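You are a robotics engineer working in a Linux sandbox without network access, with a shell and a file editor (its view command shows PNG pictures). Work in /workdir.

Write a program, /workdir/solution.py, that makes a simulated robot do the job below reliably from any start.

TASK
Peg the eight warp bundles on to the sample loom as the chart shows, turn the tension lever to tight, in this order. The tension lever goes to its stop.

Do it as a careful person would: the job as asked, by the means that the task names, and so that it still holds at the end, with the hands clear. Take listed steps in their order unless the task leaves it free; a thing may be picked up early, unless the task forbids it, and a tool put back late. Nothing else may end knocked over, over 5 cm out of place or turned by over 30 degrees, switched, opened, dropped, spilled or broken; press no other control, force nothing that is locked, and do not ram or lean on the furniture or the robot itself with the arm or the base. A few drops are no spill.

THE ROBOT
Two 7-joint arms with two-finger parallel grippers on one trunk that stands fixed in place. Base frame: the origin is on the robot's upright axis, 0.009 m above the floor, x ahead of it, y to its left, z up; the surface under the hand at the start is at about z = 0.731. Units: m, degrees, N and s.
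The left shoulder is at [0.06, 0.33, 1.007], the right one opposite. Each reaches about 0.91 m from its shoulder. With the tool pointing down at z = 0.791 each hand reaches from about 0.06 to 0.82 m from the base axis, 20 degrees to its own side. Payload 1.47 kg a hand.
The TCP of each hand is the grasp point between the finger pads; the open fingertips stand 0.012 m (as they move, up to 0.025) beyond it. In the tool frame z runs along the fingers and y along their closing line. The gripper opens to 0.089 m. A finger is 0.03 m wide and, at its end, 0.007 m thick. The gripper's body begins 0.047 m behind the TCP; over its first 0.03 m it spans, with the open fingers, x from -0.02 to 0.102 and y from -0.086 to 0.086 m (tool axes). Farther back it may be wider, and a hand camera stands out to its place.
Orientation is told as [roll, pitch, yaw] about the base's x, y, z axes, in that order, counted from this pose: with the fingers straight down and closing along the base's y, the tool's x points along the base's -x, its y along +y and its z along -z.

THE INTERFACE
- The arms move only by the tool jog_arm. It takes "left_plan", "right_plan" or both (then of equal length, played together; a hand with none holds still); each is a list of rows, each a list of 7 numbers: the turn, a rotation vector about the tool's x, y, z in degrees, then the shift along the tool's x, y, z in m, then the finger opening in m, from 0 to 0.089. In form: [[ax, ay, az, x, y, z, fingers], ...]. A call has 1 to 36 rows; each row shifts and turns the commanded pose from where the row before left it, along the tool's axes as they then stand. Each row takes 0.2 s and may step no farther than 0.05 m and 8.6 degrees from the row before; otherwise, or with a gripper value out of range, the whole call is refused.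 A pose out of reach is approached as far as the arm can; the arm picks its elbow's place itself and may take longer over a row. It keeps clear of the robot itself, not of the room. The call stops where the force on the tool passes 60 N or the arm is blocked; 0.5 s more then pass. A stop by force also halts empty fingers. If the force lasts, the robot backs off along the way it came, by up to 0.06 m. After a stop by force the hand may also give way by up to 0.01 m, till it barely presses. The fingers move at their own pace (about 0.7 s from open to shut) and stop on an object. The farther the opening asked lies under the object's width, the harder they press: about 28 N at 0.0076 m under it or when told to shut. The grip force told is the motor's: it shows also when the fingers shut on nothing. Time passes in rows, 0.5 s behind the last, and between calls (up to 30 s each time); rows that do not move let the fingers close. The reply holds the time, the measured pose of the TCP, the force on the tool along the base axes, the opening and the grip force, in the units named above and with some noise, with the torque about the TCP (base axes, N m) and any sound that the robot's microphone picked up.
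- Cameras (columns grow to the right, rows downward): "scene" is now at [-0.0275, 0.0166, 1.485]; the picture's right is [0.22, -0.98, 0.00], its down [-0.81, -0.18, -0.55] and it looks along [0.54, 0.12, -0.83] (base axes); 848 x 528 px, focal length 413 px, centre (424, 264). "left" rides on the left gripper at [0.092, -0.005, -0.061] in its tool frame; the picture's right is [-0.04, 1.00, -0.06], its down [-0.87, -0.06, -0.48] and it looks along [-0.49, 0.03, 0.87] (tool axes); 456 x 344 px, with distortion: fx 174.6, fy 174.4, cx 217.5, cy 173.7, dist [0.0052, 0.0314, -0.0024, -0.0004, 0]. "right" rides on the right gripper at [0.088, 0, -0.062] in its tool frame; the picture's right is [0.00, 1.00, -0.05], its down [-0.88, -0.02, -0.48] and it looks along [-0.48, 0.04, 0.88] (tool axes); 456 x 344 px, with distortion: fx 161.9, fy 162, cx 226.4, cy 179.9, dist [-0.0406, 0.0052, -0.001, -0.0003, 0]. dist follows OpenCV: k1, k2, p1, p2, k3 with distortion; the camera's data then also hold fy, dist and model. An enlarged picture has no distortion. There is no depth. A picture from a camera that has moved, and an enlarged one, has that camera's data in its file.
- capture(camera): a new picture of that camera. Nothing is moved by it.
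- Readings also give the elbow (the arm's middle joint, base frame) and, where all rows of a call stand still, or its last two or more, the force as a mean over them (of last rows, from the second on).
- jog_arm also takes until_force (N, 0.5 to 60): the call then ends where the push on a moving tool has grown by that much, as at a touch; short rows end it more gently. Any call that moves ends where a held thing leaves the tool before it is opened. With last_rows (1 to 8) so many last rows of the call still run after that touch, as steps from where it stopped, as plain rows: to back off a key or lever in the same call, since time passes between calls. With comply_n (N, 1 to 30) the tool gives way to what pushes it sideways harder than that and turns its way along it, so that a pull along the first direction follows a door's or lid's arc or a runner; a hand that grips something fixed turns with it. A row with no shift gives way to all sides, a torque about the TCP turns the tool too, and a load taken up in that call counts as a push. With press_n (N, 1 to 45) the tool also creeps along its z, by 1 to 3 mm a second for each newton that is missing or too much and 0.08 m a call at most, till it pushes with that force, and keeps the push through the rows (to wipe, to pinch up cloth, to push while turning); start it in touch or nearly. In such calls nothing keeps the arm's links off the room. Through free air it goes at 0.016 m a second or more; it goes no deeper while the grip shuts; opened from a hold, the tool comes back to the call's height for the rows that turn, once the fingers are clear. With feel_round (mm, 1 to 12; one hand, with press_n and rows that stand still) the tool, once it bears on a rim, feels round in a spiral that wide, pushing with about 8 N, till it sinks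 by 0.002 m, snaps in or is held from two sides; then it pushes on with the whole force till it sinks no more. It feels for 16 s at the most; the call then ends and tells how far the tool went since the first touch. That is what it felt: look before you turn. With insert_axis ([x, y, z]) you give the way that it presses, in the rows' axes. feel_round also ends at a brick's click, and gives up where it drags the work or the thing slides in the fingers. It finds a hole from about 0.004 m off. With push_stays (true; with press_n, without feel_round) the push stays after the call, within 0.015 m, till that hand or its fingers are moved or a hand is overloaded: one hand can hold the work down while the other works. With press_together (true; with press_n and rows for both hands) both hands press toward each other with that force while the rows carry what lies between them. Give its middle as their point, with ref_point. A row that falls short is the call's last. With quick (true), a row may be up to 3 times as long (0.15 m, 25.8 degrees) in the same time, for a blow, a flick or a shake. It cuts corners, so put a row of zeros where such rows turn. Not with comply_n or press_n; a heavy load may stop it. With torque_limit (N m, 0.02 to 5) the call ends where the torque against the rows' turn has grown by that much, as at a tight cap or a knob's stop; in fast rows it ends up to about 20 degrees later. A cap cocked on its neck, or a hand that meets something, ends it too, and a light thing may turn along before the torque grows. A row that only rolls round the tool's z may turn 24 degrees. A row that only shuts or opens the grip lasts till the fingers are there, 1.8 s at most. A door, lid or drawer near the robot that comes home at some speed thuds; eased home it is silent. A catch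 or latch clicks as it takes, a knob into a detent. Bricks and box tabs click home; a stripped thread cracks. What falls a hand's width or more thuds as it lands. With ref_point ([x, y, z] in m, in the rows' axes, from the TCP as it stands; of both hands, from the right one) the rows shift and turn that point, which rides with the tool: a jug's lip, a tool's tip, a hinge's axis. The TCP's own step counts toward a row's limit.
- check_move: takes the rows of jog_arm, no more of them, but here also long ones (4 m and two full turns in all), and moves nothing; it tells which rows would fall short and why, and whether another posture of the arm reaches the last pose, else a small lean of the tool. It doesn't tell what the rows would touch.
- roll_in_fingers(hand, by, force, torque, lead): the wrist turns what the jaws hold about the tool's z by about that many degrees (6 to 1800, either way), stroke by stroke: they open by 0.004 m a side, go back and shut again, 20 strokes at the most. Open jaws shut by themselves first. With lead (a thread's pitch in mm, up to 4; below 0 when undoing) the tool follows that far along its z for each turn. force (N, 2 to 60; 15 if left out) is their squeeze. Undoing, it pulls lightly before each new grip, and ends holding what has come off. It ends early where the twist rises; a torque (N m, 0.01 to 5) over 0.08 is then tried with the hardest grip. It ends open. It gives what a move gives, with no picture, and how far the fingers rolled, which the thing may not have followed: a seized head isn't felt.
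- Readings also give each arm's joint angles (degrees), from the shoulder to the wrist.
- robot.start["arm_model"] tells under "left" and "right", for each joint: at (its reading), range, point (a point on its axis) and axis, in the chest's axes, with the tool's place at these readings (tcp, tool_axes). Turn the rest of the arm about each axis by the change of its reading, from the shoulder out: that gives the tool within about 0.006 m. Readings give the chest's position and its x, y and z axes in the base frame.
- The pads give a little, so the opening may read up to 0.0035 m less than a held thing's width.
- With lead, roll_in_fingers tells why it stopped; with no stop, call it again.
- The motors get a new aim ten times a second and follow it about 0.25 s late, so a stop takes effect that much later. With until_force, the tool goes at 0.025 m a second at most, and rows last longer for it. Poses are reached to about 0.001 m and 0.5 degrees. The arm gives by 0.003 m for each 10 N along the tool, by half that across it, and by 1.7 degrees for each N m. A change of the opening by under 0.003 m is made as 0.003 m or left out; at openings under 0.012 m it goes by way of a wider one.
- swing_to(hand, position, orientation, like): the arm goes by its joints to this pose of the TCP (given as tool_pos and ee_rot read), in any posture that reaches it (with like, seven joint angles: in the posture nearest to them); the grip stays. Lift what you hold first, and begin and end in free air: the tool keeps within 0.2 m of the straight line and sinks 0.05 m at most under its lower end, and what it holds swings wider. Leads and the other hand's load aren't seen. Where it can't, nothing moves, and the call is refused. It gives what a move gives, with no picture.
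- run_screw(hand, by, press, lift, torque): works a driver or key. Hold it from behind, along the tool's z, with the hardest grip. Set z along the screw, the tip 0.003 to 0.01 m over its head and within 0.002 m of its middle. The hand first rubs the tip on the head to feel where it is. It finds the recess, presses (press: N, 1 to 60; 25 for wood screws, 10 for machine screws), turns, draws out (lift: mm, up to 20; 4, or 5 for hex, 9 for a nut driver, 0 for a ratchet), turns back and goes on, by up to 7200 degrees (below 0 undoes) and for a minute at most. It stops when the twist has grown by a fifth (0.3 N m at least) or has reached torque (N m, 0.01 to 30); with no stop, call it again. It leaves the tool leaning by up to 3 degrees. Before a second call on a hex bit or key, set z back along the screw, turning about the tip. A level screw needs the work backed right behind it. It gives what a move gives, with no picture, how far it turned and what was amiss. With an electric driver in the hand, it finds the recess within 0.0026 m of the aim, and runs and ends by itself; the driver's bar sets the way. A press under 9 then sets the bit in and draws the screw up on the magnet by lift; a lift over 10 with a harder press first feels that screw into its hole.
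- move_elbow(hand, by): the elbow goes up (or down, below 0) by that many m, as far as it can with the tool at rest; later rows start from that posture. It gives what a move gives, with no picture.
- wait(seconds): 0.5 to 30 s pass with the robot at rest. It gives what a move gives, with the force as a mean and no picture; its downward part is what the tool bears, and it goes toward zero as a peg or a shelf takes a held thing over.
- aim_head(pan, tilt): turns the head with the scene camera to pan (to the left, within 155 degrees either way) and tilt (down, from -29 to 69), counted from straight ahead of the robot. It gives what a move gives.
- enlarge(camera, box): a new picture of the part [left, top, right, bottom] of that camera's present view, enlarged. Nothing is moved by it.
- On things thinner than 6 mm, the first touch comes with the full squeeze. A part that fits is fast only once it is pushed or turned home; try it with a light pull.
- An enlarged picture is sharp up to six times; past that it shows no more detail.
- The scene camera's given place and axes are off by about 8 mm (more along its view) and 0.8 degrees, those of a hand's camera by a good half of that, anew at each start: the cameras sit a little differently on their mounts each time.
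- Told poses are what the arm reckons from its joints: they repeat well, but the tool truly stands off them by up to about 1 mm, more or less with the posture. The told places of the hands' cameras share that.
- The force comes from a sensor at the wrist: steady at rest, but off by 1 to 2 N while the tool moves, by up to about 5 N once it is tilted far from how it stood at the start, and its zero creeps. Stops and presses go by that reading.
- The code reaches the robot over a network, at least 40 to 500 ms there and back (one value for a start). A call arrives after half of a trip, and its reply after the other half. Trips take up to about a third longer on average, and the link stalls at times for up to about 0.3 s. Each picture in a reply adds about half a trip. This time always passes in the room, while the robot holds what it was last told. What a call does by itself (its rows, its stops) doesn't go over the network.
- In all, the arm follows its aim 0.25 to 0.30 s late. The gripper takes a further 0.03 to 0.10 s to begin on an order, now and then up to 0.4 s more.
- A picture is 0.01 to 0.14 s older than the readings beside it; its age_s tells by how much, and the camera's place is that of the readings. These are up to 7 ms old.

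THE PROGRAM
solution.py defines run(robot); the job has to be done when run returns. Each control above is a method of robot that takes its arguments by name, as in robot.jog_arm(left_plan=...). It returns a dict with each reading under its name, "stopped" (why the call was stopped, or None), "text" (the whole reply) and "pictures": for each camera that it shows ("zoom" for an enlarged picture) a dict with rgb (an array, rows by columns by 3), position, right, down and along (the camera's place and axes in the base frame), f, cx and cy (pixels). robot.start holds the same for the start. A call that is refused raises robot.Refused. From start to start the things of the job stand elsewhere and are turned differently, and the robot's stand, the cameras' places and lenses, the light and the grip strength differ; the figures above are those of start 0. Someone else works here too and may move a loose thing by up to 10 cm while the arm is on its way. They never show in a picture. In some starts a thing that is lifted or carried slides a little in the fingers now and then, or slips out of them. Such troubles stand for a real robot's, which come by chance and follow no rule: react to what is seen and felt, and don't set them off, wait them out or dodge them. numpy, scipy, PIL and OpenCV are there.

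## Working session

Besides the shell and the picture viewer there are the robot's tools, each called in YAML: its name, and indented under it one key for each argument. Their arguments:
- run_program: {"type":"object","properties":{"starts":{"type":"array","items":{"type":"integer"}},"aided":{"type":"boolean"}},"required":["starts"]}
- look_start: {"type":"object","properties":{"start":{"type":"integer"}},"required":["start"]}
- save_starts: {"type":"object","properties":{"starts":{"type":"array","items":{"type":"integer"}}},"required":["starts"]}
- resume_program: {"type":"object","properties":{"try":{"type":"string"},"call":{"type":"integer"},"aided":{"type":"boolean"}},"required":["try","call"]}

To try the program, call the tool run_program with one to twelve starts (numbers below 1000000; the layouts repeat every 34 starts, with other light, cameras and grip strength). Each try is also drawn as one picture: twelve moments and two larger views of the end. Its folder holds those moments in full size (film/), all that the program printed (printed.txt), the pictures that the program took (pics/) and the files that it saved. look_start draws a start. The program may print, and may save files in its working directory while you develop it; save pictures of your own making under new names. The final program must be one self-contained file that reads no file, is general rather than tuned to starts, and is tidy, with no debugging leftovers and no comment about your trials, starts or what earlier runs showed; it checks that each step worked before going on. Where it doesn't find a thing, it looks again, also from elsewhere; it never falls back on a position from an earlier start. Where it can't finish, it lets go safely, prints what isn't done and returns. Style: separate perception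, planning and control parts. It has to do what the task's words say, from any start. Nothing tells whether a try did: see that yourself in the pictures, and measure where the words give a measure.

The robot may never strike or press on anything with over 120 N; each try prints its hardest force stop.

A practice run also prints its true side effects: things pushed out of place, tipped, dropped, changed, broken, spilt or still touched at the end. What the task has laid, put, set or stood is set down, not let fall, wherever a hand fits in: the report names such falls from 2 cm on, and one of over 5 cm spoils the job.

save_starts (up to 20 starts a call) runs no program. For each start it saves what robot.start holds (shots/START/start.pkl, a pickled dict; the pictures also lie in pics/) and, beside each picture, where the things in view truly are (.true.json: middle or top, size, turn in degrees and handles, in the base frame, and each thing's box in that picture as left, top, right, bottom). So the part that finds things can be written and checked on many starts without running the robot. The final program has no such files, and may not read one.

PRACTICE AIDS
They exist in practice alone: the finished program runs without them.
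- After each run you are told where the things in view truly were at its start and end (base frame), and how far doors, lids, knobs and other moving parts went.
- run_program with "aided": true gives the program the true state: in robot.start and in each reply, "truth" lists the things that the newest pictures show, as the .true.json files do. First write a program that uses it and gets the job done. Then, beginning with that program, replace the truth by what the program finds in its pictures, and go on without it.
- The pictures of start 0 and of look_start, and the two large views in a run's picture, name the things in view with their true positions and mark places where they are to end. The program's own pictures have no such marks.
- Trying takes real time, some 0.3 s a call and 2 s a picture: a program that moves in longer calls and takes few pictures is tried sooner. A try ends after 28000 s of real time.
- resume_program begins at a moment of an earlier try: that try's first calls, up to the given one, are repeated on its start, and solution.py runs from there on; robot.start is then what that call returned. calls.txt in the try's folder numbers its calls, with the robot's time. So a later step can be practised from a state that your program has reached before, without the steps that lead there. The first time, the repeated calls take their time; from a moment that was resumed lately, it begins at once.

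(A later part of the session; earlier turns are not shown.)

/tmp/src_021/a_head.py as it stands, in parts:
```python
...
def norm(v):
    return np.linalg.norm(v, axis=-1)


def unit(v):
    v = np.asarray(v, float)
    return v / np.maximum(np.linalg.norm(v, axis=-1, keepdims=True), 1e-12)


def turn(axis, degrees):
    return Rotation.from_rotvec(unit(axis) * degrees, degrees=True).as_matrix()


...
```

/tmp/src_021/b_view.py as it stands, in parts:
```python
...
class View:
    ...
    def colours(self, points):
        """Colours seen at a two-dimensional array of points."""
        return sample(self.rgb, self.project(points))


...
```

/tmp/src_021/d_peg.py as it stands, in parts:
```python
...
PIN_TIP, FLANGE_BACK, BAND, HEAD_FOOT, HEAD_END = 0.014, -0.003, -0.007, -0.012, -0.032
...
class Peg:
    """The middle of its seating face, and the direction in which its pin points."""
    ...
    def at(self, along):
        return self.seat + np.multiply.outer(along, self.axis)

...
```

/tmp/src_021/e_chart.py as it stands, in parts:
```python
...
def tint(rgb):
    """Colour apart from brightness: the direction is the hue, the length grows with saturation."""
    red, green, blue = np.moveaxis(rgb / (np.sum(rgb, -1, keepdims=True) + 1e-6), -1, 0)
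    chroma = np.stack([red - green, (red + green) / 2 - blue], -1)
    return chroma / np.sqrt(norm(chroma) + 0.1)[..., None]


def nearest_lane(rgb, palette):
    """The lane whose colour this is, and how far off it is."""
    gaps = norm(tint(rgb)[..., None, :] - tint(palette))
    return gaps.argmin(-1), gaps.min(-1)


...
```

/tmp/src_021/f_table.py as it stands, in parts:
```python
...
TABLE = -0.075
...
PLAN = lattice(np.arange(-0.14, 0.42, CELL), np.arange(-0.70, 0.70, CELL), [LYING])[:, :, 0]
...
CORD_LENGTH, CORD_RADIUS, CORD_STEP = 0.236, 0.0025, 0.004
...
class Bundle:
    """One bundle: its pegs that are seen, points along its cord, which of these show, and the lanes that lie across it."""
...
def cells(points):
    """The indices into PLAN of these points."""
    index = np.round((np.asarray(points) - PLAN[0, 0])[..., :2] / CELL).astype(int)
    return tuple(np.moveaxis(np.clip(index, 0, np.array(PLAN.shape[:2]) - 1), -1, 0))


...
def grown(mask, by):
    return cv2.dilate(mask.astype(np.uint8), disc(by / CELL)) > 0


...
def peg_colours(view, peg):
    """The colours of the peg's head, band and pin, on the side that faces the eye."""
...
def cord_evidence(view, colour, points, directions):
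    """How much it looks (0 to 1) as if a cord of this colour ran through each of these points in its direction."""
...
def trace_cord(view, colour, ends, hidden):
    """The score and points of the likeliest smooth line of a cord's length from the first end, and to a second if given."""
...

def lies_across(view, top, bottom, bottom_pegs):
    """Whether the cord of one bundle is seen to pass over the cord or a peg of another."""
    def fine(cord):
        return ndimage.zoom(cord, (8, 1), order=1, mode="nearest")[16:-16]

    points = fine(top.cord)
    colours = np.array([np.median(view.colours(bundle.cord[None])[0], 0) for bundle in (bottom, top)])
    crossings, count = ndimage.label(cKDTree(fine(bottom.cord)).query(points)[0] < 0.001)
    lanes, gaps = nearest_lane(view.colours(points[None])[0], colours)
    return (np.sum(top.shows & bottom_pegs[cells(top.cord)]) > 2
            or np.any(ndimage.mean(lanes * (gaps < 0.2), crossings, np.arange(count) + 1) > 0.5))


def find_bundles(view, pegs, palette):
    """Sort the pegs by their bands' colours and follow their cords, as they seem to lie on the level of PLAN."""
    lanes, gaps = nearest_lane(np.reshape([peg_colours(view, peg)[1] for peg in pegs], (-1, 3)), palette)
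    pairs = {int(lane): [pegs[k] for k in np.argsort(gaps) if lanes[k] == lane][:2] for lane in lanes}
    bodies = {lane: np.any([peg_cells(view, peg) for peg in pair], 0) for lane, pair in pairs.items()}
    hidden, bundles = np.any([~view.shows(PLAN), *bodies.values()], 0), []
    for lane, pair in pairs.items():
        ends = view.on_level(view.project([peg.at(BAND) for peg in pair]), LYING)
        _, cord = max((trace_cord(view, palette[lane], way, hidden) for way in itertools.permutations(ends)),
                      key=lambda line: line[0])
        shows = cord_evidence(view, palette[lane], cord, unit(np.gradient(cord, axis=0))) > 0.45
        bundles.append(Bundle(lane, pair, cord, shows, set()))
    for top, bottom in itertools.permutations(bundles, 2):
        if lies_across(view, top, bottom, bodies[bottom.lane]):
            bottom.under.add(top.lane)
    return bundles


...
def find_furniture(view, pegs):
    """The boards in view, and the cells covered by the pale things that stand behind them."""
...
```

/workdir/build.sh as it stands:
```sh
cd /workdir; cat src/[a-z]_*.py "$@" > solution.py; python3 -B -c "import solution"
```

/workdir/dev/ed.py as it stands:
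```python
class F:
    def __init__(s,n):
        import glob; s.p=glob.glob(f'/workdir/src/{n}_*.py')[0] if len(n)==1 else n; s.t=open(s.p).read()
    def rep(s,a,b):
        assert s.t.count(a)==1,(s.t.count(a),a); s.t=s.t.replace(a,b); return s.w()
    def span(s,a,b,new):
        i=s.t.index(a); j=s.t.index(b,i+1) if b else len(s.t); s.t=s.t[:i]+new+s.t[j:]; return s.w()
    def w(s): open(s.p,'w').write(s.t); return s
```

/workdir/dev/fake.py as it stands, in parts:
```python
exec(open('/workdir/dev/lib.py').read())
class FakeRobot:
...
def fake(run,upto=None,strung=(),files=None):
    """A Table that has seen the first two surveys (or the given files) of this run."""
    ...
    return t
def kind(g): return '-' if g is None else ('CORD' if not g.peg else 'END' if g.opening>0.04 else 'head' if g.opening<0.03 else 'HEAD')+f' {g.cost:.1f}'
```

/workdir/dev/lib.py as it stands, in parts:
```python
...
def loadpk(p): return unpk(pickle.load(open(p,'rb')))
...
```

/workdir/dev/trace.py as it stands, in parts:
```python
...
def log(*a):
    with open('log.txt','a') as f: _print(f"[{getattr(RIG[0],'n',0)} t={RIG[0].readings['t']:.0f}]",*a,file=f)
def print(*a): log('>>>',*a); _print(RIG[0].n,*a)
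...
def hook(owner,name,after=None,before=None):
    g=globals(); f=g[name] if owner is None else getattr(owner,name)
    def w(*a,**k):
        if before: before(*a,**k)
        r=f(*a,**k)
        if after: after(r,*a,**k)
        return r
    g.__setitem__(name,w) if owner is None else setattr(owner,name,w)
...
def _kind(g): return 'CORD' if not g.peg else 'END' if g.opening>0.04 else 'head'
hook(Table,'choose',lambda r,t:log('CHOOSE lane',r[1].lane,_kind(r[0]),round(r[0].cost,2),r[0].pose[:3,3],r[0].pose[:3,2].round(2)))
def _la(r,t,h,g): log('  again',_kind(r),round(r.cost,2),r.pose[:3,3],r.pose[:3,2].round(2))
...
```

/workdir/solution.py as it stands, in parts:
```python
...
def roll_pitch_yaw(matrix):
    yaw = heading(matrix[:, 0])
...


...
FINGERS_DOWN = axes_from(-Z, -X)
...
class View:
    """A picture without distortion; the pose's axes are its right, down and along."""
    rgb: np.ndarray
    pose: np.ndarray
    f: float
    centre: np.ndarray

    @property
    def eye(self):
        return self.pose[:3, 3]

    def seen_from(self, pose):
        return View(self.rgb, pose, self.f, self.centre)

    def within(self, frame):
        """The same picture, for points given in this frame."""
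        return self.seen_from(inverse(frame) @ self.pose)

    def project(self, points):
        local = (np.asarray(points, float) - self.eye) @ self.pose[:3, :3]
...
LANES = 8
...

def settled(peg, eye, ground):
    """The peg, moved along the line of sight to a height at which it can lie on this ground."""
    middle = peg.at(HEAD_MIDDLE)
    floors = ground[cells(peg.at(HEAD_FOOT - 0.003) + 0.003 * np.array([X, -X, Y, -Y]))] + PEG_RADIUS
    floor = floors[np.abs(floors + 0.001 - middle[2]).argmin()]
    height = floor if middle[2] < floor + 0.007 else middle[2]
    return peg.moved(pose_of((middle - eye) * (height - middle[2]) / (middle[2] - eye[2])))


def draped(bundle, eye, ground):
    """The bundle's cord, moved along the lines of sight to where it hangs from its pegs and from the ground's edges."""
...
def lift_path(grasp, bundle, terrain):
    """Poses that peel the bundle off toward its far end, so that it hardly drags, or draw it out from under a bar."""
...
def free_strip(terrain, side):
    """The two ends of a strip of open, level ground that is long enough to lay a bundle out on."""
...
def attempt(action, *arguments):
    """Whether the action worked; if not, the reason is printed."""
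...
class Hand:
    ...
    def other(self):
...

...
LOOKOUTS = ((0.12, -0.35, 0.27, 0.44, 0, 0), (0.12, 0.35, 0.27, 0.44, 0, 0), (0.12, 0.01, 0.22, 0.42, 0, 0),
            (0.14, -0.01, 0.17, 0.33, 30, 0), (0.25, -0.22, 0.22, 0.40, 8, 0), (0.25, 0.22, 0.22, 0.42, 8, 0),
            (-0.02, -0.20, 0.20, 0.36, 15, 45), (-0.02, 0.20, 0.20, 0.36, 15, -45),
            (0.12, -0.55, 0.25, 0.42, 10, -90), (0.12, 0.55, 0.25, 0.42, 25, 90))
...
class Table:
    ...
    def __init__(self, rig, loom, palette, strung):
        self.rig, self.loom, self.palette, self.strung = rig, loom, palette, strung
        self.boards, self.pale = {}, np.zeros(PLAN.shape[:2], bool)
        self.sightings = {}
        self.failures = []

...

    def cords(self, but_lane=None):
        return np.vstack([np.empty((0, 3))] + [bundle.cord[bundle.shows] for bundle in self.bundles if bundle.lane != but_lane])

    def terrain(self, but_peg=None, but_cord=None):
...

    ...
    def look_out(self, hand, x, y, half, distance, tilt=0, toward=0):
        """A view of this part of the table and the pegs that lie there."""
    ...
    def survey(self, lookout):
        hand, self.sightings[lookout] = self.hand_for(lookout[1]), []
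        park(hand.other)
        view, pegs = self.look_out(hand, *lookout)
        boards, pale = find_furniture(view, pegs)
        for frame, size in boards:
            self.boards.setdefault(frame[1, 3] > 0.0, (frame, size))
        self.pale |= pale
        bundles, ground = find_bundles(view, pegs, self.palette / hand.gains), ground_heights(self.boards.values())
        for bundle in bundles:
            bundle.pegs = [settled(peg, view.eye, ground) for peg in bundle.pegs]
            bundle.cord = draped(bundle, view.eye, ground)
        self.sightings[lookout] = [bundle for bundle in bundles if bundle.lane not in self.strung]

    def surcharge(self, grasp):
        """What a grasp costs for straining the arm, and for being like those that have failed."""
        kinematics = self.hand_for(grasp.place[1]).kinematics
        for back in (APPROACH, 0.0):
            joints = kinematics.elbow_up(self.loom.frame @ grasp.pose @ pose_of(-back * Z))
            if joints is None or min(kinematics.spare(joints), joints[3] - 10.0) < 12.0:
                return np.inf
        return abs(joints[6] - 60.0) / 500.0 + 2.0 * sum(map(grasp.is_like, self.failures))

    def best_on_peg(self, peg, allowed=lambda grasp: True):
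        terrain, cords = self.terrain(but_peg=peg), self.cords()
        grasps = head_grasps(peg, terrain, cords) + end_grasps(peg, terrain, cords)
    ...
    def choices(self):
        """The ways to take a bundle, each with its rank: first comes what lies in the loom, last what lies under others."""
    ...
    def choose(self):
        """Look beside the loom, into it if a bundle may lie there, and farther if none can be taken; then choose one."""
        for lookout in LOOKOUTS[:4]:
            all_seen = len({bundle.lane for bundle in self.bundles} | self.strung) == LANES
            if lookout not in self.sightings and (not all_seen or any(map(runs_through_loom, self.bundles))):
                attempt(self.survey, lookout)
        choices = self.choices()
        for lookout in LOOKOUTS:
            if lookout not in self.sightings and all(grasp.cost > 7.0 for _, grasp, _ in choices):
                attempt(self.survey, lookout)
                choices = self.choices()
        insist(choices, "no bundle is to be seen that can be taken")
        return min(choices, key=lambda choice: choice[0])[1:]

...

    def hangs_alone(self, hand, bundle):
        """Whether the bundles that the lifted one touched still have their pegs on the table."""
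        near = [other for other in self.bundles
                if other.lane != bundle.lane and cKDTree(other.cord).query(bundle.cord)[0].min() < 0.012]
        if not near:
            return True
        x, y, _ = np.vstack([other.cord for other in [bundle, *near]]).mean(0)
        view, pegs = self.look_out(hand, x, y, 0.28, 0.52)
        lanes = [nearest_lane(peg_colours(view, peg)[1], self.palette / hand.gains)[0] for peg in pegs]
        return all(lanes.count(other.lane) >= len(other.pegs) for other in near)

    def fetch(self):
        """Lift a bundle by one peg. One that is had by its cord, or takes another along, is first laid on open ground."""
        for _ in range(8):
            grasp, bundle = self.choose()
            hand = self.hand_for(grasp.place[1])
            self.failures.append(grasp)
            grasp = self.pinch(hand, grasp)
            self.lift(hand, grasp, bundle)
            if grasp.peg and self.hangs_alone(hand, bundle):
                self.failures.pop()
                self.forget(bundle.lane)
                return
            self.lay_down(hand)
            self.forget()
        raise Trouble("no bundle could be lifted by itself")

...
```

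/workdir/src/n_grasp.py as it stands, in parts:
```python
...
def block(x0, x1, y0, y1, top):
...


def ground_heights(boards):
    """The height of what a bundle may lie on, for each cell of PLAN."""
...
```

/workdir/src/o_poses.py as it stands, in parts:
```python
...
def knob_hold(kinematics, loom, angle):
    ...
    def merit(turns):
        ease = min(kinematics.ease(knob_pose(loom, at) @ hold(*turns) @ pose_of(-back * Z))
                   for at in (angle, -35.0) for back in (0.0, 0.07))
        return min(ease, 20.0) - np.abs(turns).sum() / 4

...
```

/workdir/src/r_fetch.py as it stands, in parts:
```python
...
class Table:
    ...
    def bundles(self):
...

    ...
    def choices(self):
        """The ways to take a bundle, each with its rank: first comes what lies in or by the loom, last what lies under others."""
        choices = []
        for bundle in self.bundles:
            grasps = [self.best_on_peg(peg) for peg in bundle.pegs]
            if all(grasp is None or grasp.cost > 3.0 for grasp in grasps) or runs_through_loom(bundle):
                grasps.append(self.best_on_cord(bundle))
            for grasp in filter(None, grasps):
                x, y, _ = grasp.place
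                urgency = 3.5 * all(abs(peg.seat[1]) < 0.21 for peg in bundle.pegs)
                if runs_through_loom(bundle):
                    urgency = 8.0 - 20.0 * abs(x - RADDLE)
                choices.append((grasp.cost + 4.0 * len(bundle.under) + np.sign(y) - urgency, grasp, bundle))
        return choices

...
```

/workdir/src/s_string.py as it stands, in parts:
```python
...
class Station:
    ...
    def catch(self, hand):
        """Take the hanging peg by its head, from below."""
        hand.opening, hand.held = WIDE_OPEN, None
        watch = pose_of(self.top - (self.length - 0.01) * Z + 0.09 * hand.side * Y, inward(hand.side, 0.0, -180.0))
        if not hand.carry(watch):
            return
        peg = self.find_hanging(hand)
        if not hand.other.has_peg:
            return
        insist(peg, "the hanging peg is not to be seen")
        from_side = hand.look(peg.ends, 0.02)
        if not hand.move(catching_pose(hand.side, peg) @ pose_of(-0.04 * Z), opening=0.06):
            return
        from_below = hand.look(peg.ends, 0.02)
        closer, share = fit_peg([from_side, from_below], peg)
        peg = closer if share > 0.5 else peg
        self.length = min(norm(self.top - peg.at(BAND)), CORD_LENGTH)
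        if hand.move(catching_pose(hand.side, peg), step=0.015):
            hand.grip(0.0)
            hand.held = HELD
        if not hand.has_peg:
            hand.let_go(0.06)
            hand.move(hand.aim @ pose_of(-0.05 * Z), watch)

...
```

```bash
cd /workdir && python3 - <<'EOF'
exec(open('dev/ed.py').read())
F('o').rep('for at in (angle, -35.0) for back','for at in (angle, 0.0, -32.0) for back')
f=F('f')
f.rep('''def lies_across(''','''def cord_shows(view, colour, cord, least=0.45):
    return cord_evidence(view, colour, cord, unit(np.gradient(cord, axis=0))) > least


def find_by_cord(view, lane, colour):
    """The bundle of this lane, told by its cord alone; None if there is no such cord."""
    places = PLAN[view.shows(PLAN) & (norm(tint(view.colours(PLAN) + 4.0) - tint(colour)) < 0.15) & (PLAN[..., 0] > -0.1)]
    places = np.vstack([PLAN[0, 0], places[::len(places) // 20000 + 1]])
    ways = [np.tile(turn(Z, direction) @ X, (len(places), 1)) for direction in range(0, 180, 15)]
    start = places[np.max([sum(cord_evidence(view, colour, places + k * CORD_STEP * way, way) for k in range(-3, 4))
                           for way in ways], 0).argmax()]
    for _ in range(2):
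        _, cord = trace_cord(view, colour, [start], ~view.shows(PLAN))
        shows = cord_shows(view, colour, cord, 0.6)
        start = cord[np.cumsum(shows - 0.5).argmax()]
    return Bundle(lane, [], cord, shows, set()) if shows.mean() > 0.5 else None


def lies_across(''')
f.rep('''        shows = cord_evidence(view, palette[lane], cord, unit(np.gradient(cord, axis=0))) > 0.45
        bundles.append(Bundle(lane, pair, cord, shows, set()))''','''        bundles.append(Bundle(lane, pair, cord, cord_shows(view, palette[lane], cord), set()))''')
EOF
cat > /tmp/e.py <<'EOF'
exec(open('/workdir/dev/lib.py').read())
import inspect
src=open('src/f_table.py').read(); i=src.index('def find_by_cord'); exec(src[i:src.index('def lies_across')].replace('> 0.5 else','>= 0 else'))
for s in sys.argv[1:]:
  for f in sorted(glob.glob(f'runs/021_start{s}/d_*_survey.pkl'))[:2]:
    view,pegs,pal,_=loadpk(f); pegs=[Peg(*p) for p in pegs]; t0=time.time()
    have=set(nearest_lane(np.reshape([peg_colours(view, peg)[1] for peg in pegs], (-1, 3)), pal)[0])
    sc={l:find_by_cord(view,l,pal[l]).shows.mean() for l in range(8)}
    print(s,'present',[f'{sc[l]:.2f}' for l in have],'absent',[f'{sc[l]:.2f}'+(str(pal[l].round()) if sc[l]>0.3 else '') for l in range(8) if l not in have],round(time.time()-t0))
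EOF
(python3 /tmp/e.py 0 1 3 4 5 & python3 /tmp/e.py 7 10 11 12 14 15; wait) 2>&1
```

```text
0 present ['0.90', '0.95', '0.18', '0.93'] absent ['0.00', '0.00', '0.00', '0.84[1. 1. 1.]'] 13
0 present ['0.89', '0.89', '0.93', '0.97'] absent ['0.00', '0.00', '0.00', '0.03'] 14
1 present ['0.88', '0.91', '0.82', '0.81'] absent ['0.00', '0.00', '0.00', '0.84[1. 1. 1.]'] 13
1 present ['0.91', '0.96', '0.96', '0.74'] absent ['0.00', '0.00', '0.00', '0.19'] 12
3 present ['1.00', '0.45', '0.93', '0.98'] absent ['0.00', '0.00', '0.00', '1.00[1. 1. 1.]'] 15
3 present ['1.00', '0.96', '0.98', '0.97'] absent ['0.06', '0.00', '0.00', '0.00'] 16
4 present ['0.89', '1.00', '0.27', '0.94'] absent ['0.00', '0.00', '0.00', '1.00[1. 1. 1.]'] 16
4 present ['0.83', '0.87', '0.87', '0.95'] absent ['0.00', '0.00', '0.98[1. 1. 0.]', '0.00'] 16
5 present ['0.98', '0.92', '0.98', '1.00'] absent ['0.00', '0.00', '0.00', '1.00[1. 1. 1.]'] 16
5 present ['0.08', '0.13', '0.95', '0.53'] absent ['0.02', '0.00', '0.00', '0.05'] 16
7 present ['1.00', '0.95', '0.87', '0.97'] absent ['0.00', '0.00', '0.00', '0.97[1. 1. 1.]'] 14
7 present ['0.57', '0.75', '0.93', '1.00'] absent ['0.02', '0.00', '0.02', '0.32[1. 1. 0.]'] 15
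10 present ['0.89', '0.93', '0.98', '0.97'] absent ['0.00', '0.00', '0.00', '0.90[1. 1. 1.]'] 14
10 present ['0.95', '0.97', '0.98', '0.95'] absent ['0.00', '0.00', '0.00', '0.44[1. 1. 0.]'] 14
11 present ['0.95', '0.23', '0.83', '0.91'] absent ['0.00', '0.00', '0.00', '1.00[1. 1. 1.]'] 15
11 present ['0.60', '0.55', '0.97', '1.00'] absent ['0.04', '0.00', '0.82[1. 1. 0.]', '0.00'] 15
12 present ['0.98', '0.91', '0.97', '0.79'] absent ['0.00', '0.00', '0.00', '0.98[1. 1. 1.]'] 14
12 present ['0.95', '0.95', '0.93', '0.98'] absent ['0.00', '1.00[0. 1. 1.]', '1.00[1. 1. 0.]', '1.00[1. 0. 0.]'] 14
14 present ['0.13', '0.45', '0.97', '0.39'] absent ['0.00', '0.00', '0.00', '0.92[1. 2. 2.]'] 16
14 present ['0.70', '0.51', '1.00', '0.76'] absent ['0.04', '0.00', '0.26', '0.02'] 15
15 present ['0.98', '0.82', '0.88', '0.93'] absent ['0.00', '0.00', '0.00', '1.00[1. 1. 1.]'] 14
15 present ['0.88', '0.98', '0.93', '0.90'] absent ['0.02', '0.00', '0.00', '0.05'] 15
```

```bash
cd /workdir && python3 - <<'EOF'
exec(open('dev/ed.py').read())
f=F('f')
f.span('def find_by_cord','def lies_across','''def find_by_cord(view, area, lane, colour):
    """This lane's bundle, told by its cord alone; None if no such cord runs through this area of PLAN."""
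    area = area & view.shows(PLAN)
    places = PLAN[area & (norm(tint(view.colours(PLAN) + 4.0) - tint(colour)) < 0.15)]
    places = np.vstack([PLAN[0, 0], places[::len(places) // 20000 + 1]])
    ways = [np.tile(turn(Z, direction) @ X, (len(places), 1)) for direction in range(0, 180, 15)]
    scores = np.max([sum(cord_evidence(view, colour, places + k * CORD_STEP * way, way) for k in range(-3, 4))
                     for way in ways], 0)
    for _ in range(3):
        start = places[scores.argmax()]
        for _ in range(2):
            _, cord = trace_cord(view, colour, [start], ~area)
            shows = cord_shows(view, colour, cord, 0.6) & area[cells(cord)]
            start = cord[np.cumsum(shows - 0.5).argmax()]
            scores[cKDTree(cord).query(places)[0] < 0.01] = 0.0
        if shows.mean() > 0.5:
            return Bundle(lane, [], cord, shows, set())
    return None


''')
EOF
cat > /tmp/e.py <<'EOF'
exec(open('/workdir/dev/lib.py').read())
ims=[]
for s in sys.argv[1:]:
  for f in sorted(glob.glob(f'runs/021_start{s}/d_*_survey.pkl'))[:2]:
    view,pegs,pal,_=loadpk(f); pegs=[Peg(*p) for p in pegs]; t0=time.time()
    ls=nearest_lane(np.reshape([peg_colours(view, peg)[1] for peg in pegs], (-1, 3)), pal)[0]
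    pale=find_furniture(view,pegs)[1]
    area=(PLAN[...,0]>-0.095)&~grown((ground_heights([])>TABLE+0.001)|np.maximum.accumulate(pale,0),0.008)
    out=[]
    for l in range(8):
        b=find_by_cord(view,area,l,pal[l]); own=[p for p,k in zip(pegs,ls) if k==l]
        ok=b and own and min(norm((b.cord-p.at(BAND))[:,:2]).min() for p in own)<0.02
        out.append('+' if ok else f'FALSE{b.cord[b.shows].mean(0)[:2]}{pal[l].round(1)}' if b else f'miss{pal[l].round(1)}' if own else '.')
    print(s,*out,round(time.time()-t0))
EOF
(python3 /tmp/e.py 0 1 3 4 5 & python3 /tmp/e.py 7 10 11 12 14 15; wait) 2>&1
```

```text
0 . + . + . miss[0.9 0.7 0.3] + . 26
0 + . + . + . . + 23
1 . + . + . + + . 22
1 + . + . + . . + 23
3 . + . + . + + FALSE[ 0.685  -0.0222][1.1 1.1 1.1] 22
3 + . + . + . . + 23
4 . + . + . miss[1.2 1.  0.5] + . 30
4 + . + . + . . + 24
5 . + . + . + + . 28
5 miss[0.5 0.4 0.7] . miss[0.3 0.5 0.8] . + . . + 32
7 . + . + . + + . 24
7 + . + . + . . + 24
10 . + . + . + + FALSE[ 0.4009 -0.0677][1.  1.1 1. ] 21
10 + . + . + . . + 23
11 . + . miss[0.3 0.8 0.8] . miss[1.1 0.9 0.4] + FALSE[ 0.7761 -0.354 ][1.1 1.1 1. ] 25
11 + . + . + . . + 23
12 . + . + . + + . 24
12 + . + . + . . + 24
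14 . miss[1.3 1.1 1.4] . miss[0.5 1.1 1.2] . + miss[1.3 0.9 0.6] . 36
14 + . miss[0.4 0.6 1. ] . + . . + 30
15 . + . + . + + . 24
15 + . + . + . . + 23
```

```bash
cd /workdir && python3 - <<'EOF'
exec(open('dev/ed.py').read())
f=F('f')
f.rep('cord_shows(view, colour, cord, 0.6)','cord_shows(view, colour, cord)').rep('def cord_shows(view, colour, cord, least=0.45)','def cord_shows(view, colour, cord)').rep('axis=0))) > least','axis=0))) > 0.45')
f.rep('tint(colour)) < 0.15)]','tint(colour)) < 0.2)]')
F('/tmp/e.py').rep('(PLAN[...,0]>-0.095)','(block(-0.095,0.38,-0.62,0.62,0.0)==0.0)')
EOF
(python3 /tmp/e.py 0 1 3 4 5 & python3 /tmp/e.py 7 10 11 12 14 15; wait) 2>&1
```

```text
0 . + . + . miss[0.9 0.7 0.3] + . 28
0 + . + . + . . + 25
1 . + . + . + + . 25
1 + . + . + . . + 25
3 . + . + . + + FALSE[ 0.3415 -0.0882][1.1 1.1 1.1] 22
3 + FALSE[0.2162 0.3085][0.8 0.6 0.7] + . + . . + 22
4 . + . + . miss[1.2 1.  0.5] + . 28
4 + FALSE[0.1107 0.3468][1.  0.7 0.7] + . + . . + 22
5 . + . + . + + . 24
5 + FALSE[0.1415 0.3078][0.9 0.7 0.7] + . + . . + 23
7 . + . + . + + . 25
7 + FALSE[0.1816 0.3278][1.  0.7 0.7] + . + . . + 22
10 . + . + . + + FALSE[ 0.3486 -0.0741][1.  1.1 1. ] 23
10 + . + . + . . + 25
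11 . + . + . miss[1.1 0.9 0.4] + FALSE[ 0.3282 -0.0967][1.1 1.1 1. ] 25
11 + FALSE[0.1673 0.3178][1.1 0.8 1. ] + . + . . + 21
12 . + . + . + + . 25
12 + . + . + . . + 24
14 . + . FALSE[ 0.2654 -0.1798][0.5 1.1 1.2] . + FALSE[ 0.3092 -0.2492][1.3 0.9 0.6] FALSE[ 0.3356 -0.1198][1.4 1.5 1.6] 25
14 + . + . + . . + 26
15 . + . + . + + . 24
15 + FALSE[0.184  0.3644][1.  0.7 0.7] + . + . . + 24
```

```bash
cd /workdir && python3 - <<'EOF'
exec(open('dev/ed.py').read())
F('n').rep('''def settled(''','''def open_ground(pale, cords):
    """The cells of PLAN beside the loom that are clear of the things at the back and of these cords."""
    taken = (ground_heights([]) > TABLE + 0.001) | np.maximum.accumulate(pale, 0)
    taken[cells(cords)] = True
    return (block(-0.095, 0.3, -0.62, 0.62, 0.0) == 0.0) & ~grown(taken, 0.006)


def settled(''')
r=F('r')
r.rep('''        self.sightings = {}
        self.failures''','''        self.views, self.sightings = {}, {}
        self.failures''')
r.rep('''    def cords(self, but''','''    @property
    def missing(self):
        return set(range(LANES)) - {bundle.lane for bundle in self.bundles} - self.strung

    def cords(self, but''')
r.rep('''if bundle.lane not in self.strung]

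''','''if bundle.lane not in self.strung]
        self.views[lookout] = view, self.palette / hand.gains

    def seek_cords(self, lookout):
        """Add the bundles of which only the cord is to be seen from this lookout."""
        view, palette = self.views.pop(lookout)
        for lane in self.missing:
            bundle = find_by_cord(view, open_ground(self.pale, self.cords()), lane, palette[lane])
            if bundle:
                bundle.cord = draped(bundle, view.eye, ground_heights(self.boards.values()))
                self.sightings[lookout].append(bundle)

''')
r.rep('''            all_seen = len({bundle.lane for bundle in self.bundles} | self.strung) == LANES
            if lookout not in self.sightings and (not all_seen or any(map(runs_through_loom, self.bundles))):
                attempt(self.survey, lookout)
''','''            if lookout not in self.sightings and (self.missing or any(map(runs_through_loom, self.bundles))):
                attempt(self.survey, lookout)
        for lookout in LOOKOUTS[:2]:
            if lookout in self.sightings and lookout in self.views:
                self.seek_cords(lookout)
''')
r.rep('urgency = 3.5 * all(abs(peg.seat[1]) < 0.21 for peg in bundle.pegs)','urgency = 3.5 * np.all(np.abs(bundle.cord[bundle.shows, 1]) < 0.22)')
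r.span('    def hangs_alone','    def fetch','''    def hangs_alone(self, hand, bundle):
        """Whether the bundles that the lifted one touched still have their pegs or their cords on the table."""
        near = [other for other in self.bundles
                if other.lane != bundle.lane and cKDTree(other.cord).query(bundle.cord)[0].min() < 0.012]
        if not near:
            return True
        x, y, _ = np.vstack([other.cord for other in [bundle, *near]]).mean(0)
        view, pegs = self.look_out(hand, x, y, 0.28, 0.52)
        palette = self.palette / hand.gains
        lanes = [nearest_lane(peg_colours(view, peg)[1], palette)[0] for peg in pegs]
        return all(lanes.count(other.lane) >= max(len(other.pegs), 1)
                   or cord_shows(view, palette[other.lane], other.cord).mean() > 0.4 for other in near)

''')
F('dev/trace.py').rep("hook(Table,'choose'","hook(None,'find_by_cord',lambda r,v,a,l,c:log('by cord',l,r and (int(r.shows.sum()),r.cord.mean(0))))\nhook(None,'knob_hold',lambda r,*a:log('hold',roll_pitch_yaw(r[:3,:3]@FINGERS_DOWN.T).round()))\nhook(Table,'choose'").rep("else 'head'","else 'head' if g.opening<0.03 else 'HEAD'")
EOF
cat > dev/lint.py <<'EOF'
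import ast,builtins,sys,collections
src=open('/workdir/solution.py').read(); t=ast.parse(src)
defs=set(dir(builtins)); uses=collections.Counter(); tops=[]
for n in ast.walk(t):
    if isinstance(n,(ast.FunctionDef,ast.ClassDef)): defs.add(n.name); tops.append(n.name)
    elif isinstance(n,ast.arg): defs.add(n.arg)
    elif isinstance(n,ast.alias): defs.add(n.asname or n.name)
    elif isinstance(n,ast.ExceptHandler): defs.add(n.name)
    elif isinstance(n,ast.Name):
        if isinstance(n.ctx,ast.Load): uses[n.id]+=1
        else: defs.add(n.id); tops.append(n.id)
attrs={n.attr for n in ast.walk(t) if isinstance(n,ast.Attribute)}
print('undefined',[u for u in uses if u not in defs]); print('unused',sorted({d for d in tops if d not in uses and d not in attrs}))
print(len(src.splitlines()),'lines; over 120:',sum(len(l)>120 for l in src.splitlines()))
EOF
sh build.sh && python3 dev/lint.py; python3 - <<'EOF'
exec(open('dev/fake.py').read())
t=fake('021_start1')
k=LOOKOUTS[0]; t.sightings[k]=t.sightings[k][1:]; print(t.missing)
t.sightings[LOOKOUTS[2]]=t.sightings[LOOKOUTS[3]]=[]
g,b=t.choose(); print(kind(g),b.lane,t.missing,[(round(r,1),kind(g),b.lane) for r,g,b in t.choices()])
print(len(lift_path(g,b,t.terrain())),free_strip(t.terrain(),-1.0))
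EOF
sh build.sh dev/trace.py
```

```text
undefined []
unused ['_', '__init__']
2159 lines; over 120: 30Traceback (most recent call last):
  File "<stdin>", line 2, in <module>
  File "<string>", line 16, in fake
  File "<string>", line 15, in see
  File "/workdir/src/r_fetch.py", line 76, in survey
    self.views[lookout] = view, self.palette / hand.gains
    ~~~~~~~~~~^^^^^^^^^
TypeError: list indices must be integers or slices, not tuple
```

```bash
cd /workdir && sed -i 's/t\.views/t.vs/g' dev/fake.py && python3 - <<'EOF'
exec(open('dev/fake.py').read())
t=fake('021_start1')
k=LOOKOUTS[0]; t.sightings[k]=t.sightings[k][1:]; print(t.missing)
t.sightings[LOOKOUTS[2]]=[];t.sightings[LOOKOUTS[3]]=[]
g,b=t.choose(); print(kind(g),b.lane,t.missing,[(round(r,1),kind(g),b.lane) for r,g,b in t.choices()])
print(len(lift_path(g,b,t.terrain())),free_strip(t.terrain(),-1.0))
EOF
sh build.sh dev/trace.py; rm -rf /tmp/src_024; cp -r src /tmp/src_024
```

```text
{3}
head 0.2 7 set() [(np.float64(6.8), 'head 3.8', 6), (np.float64(4.8), 'head 1.8', 6), (np.float64(3.3), 'head 0.3', 1), (np.float64(7.3), 'END 4.3', 1), (np.float64(6.3), 'CORD 3.3', 5), (np.float64(2.3), 'CORD 3.3', 3), (np.float64(1.8), 'HEAD 0.8', 7), (np.float64(1.2), 'head 0.2', 7), (np.float64(5.5), 'HEAD 0.5', 0), (np.float64(6.3), 'head 1.3', 0), (np.float64(1.2), 'head 0.2', 4), (np.float64(2.6), 'HEAD 1.6', 4), (np.float64(3.5), 'HEAD 2.5', 2), (np.float64(2.8), 'HEAD 1.8', 2)]
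6 [array([ 0.264, -0.498, -0.075]), array([-0.016, -0.498, -0.075])]
```

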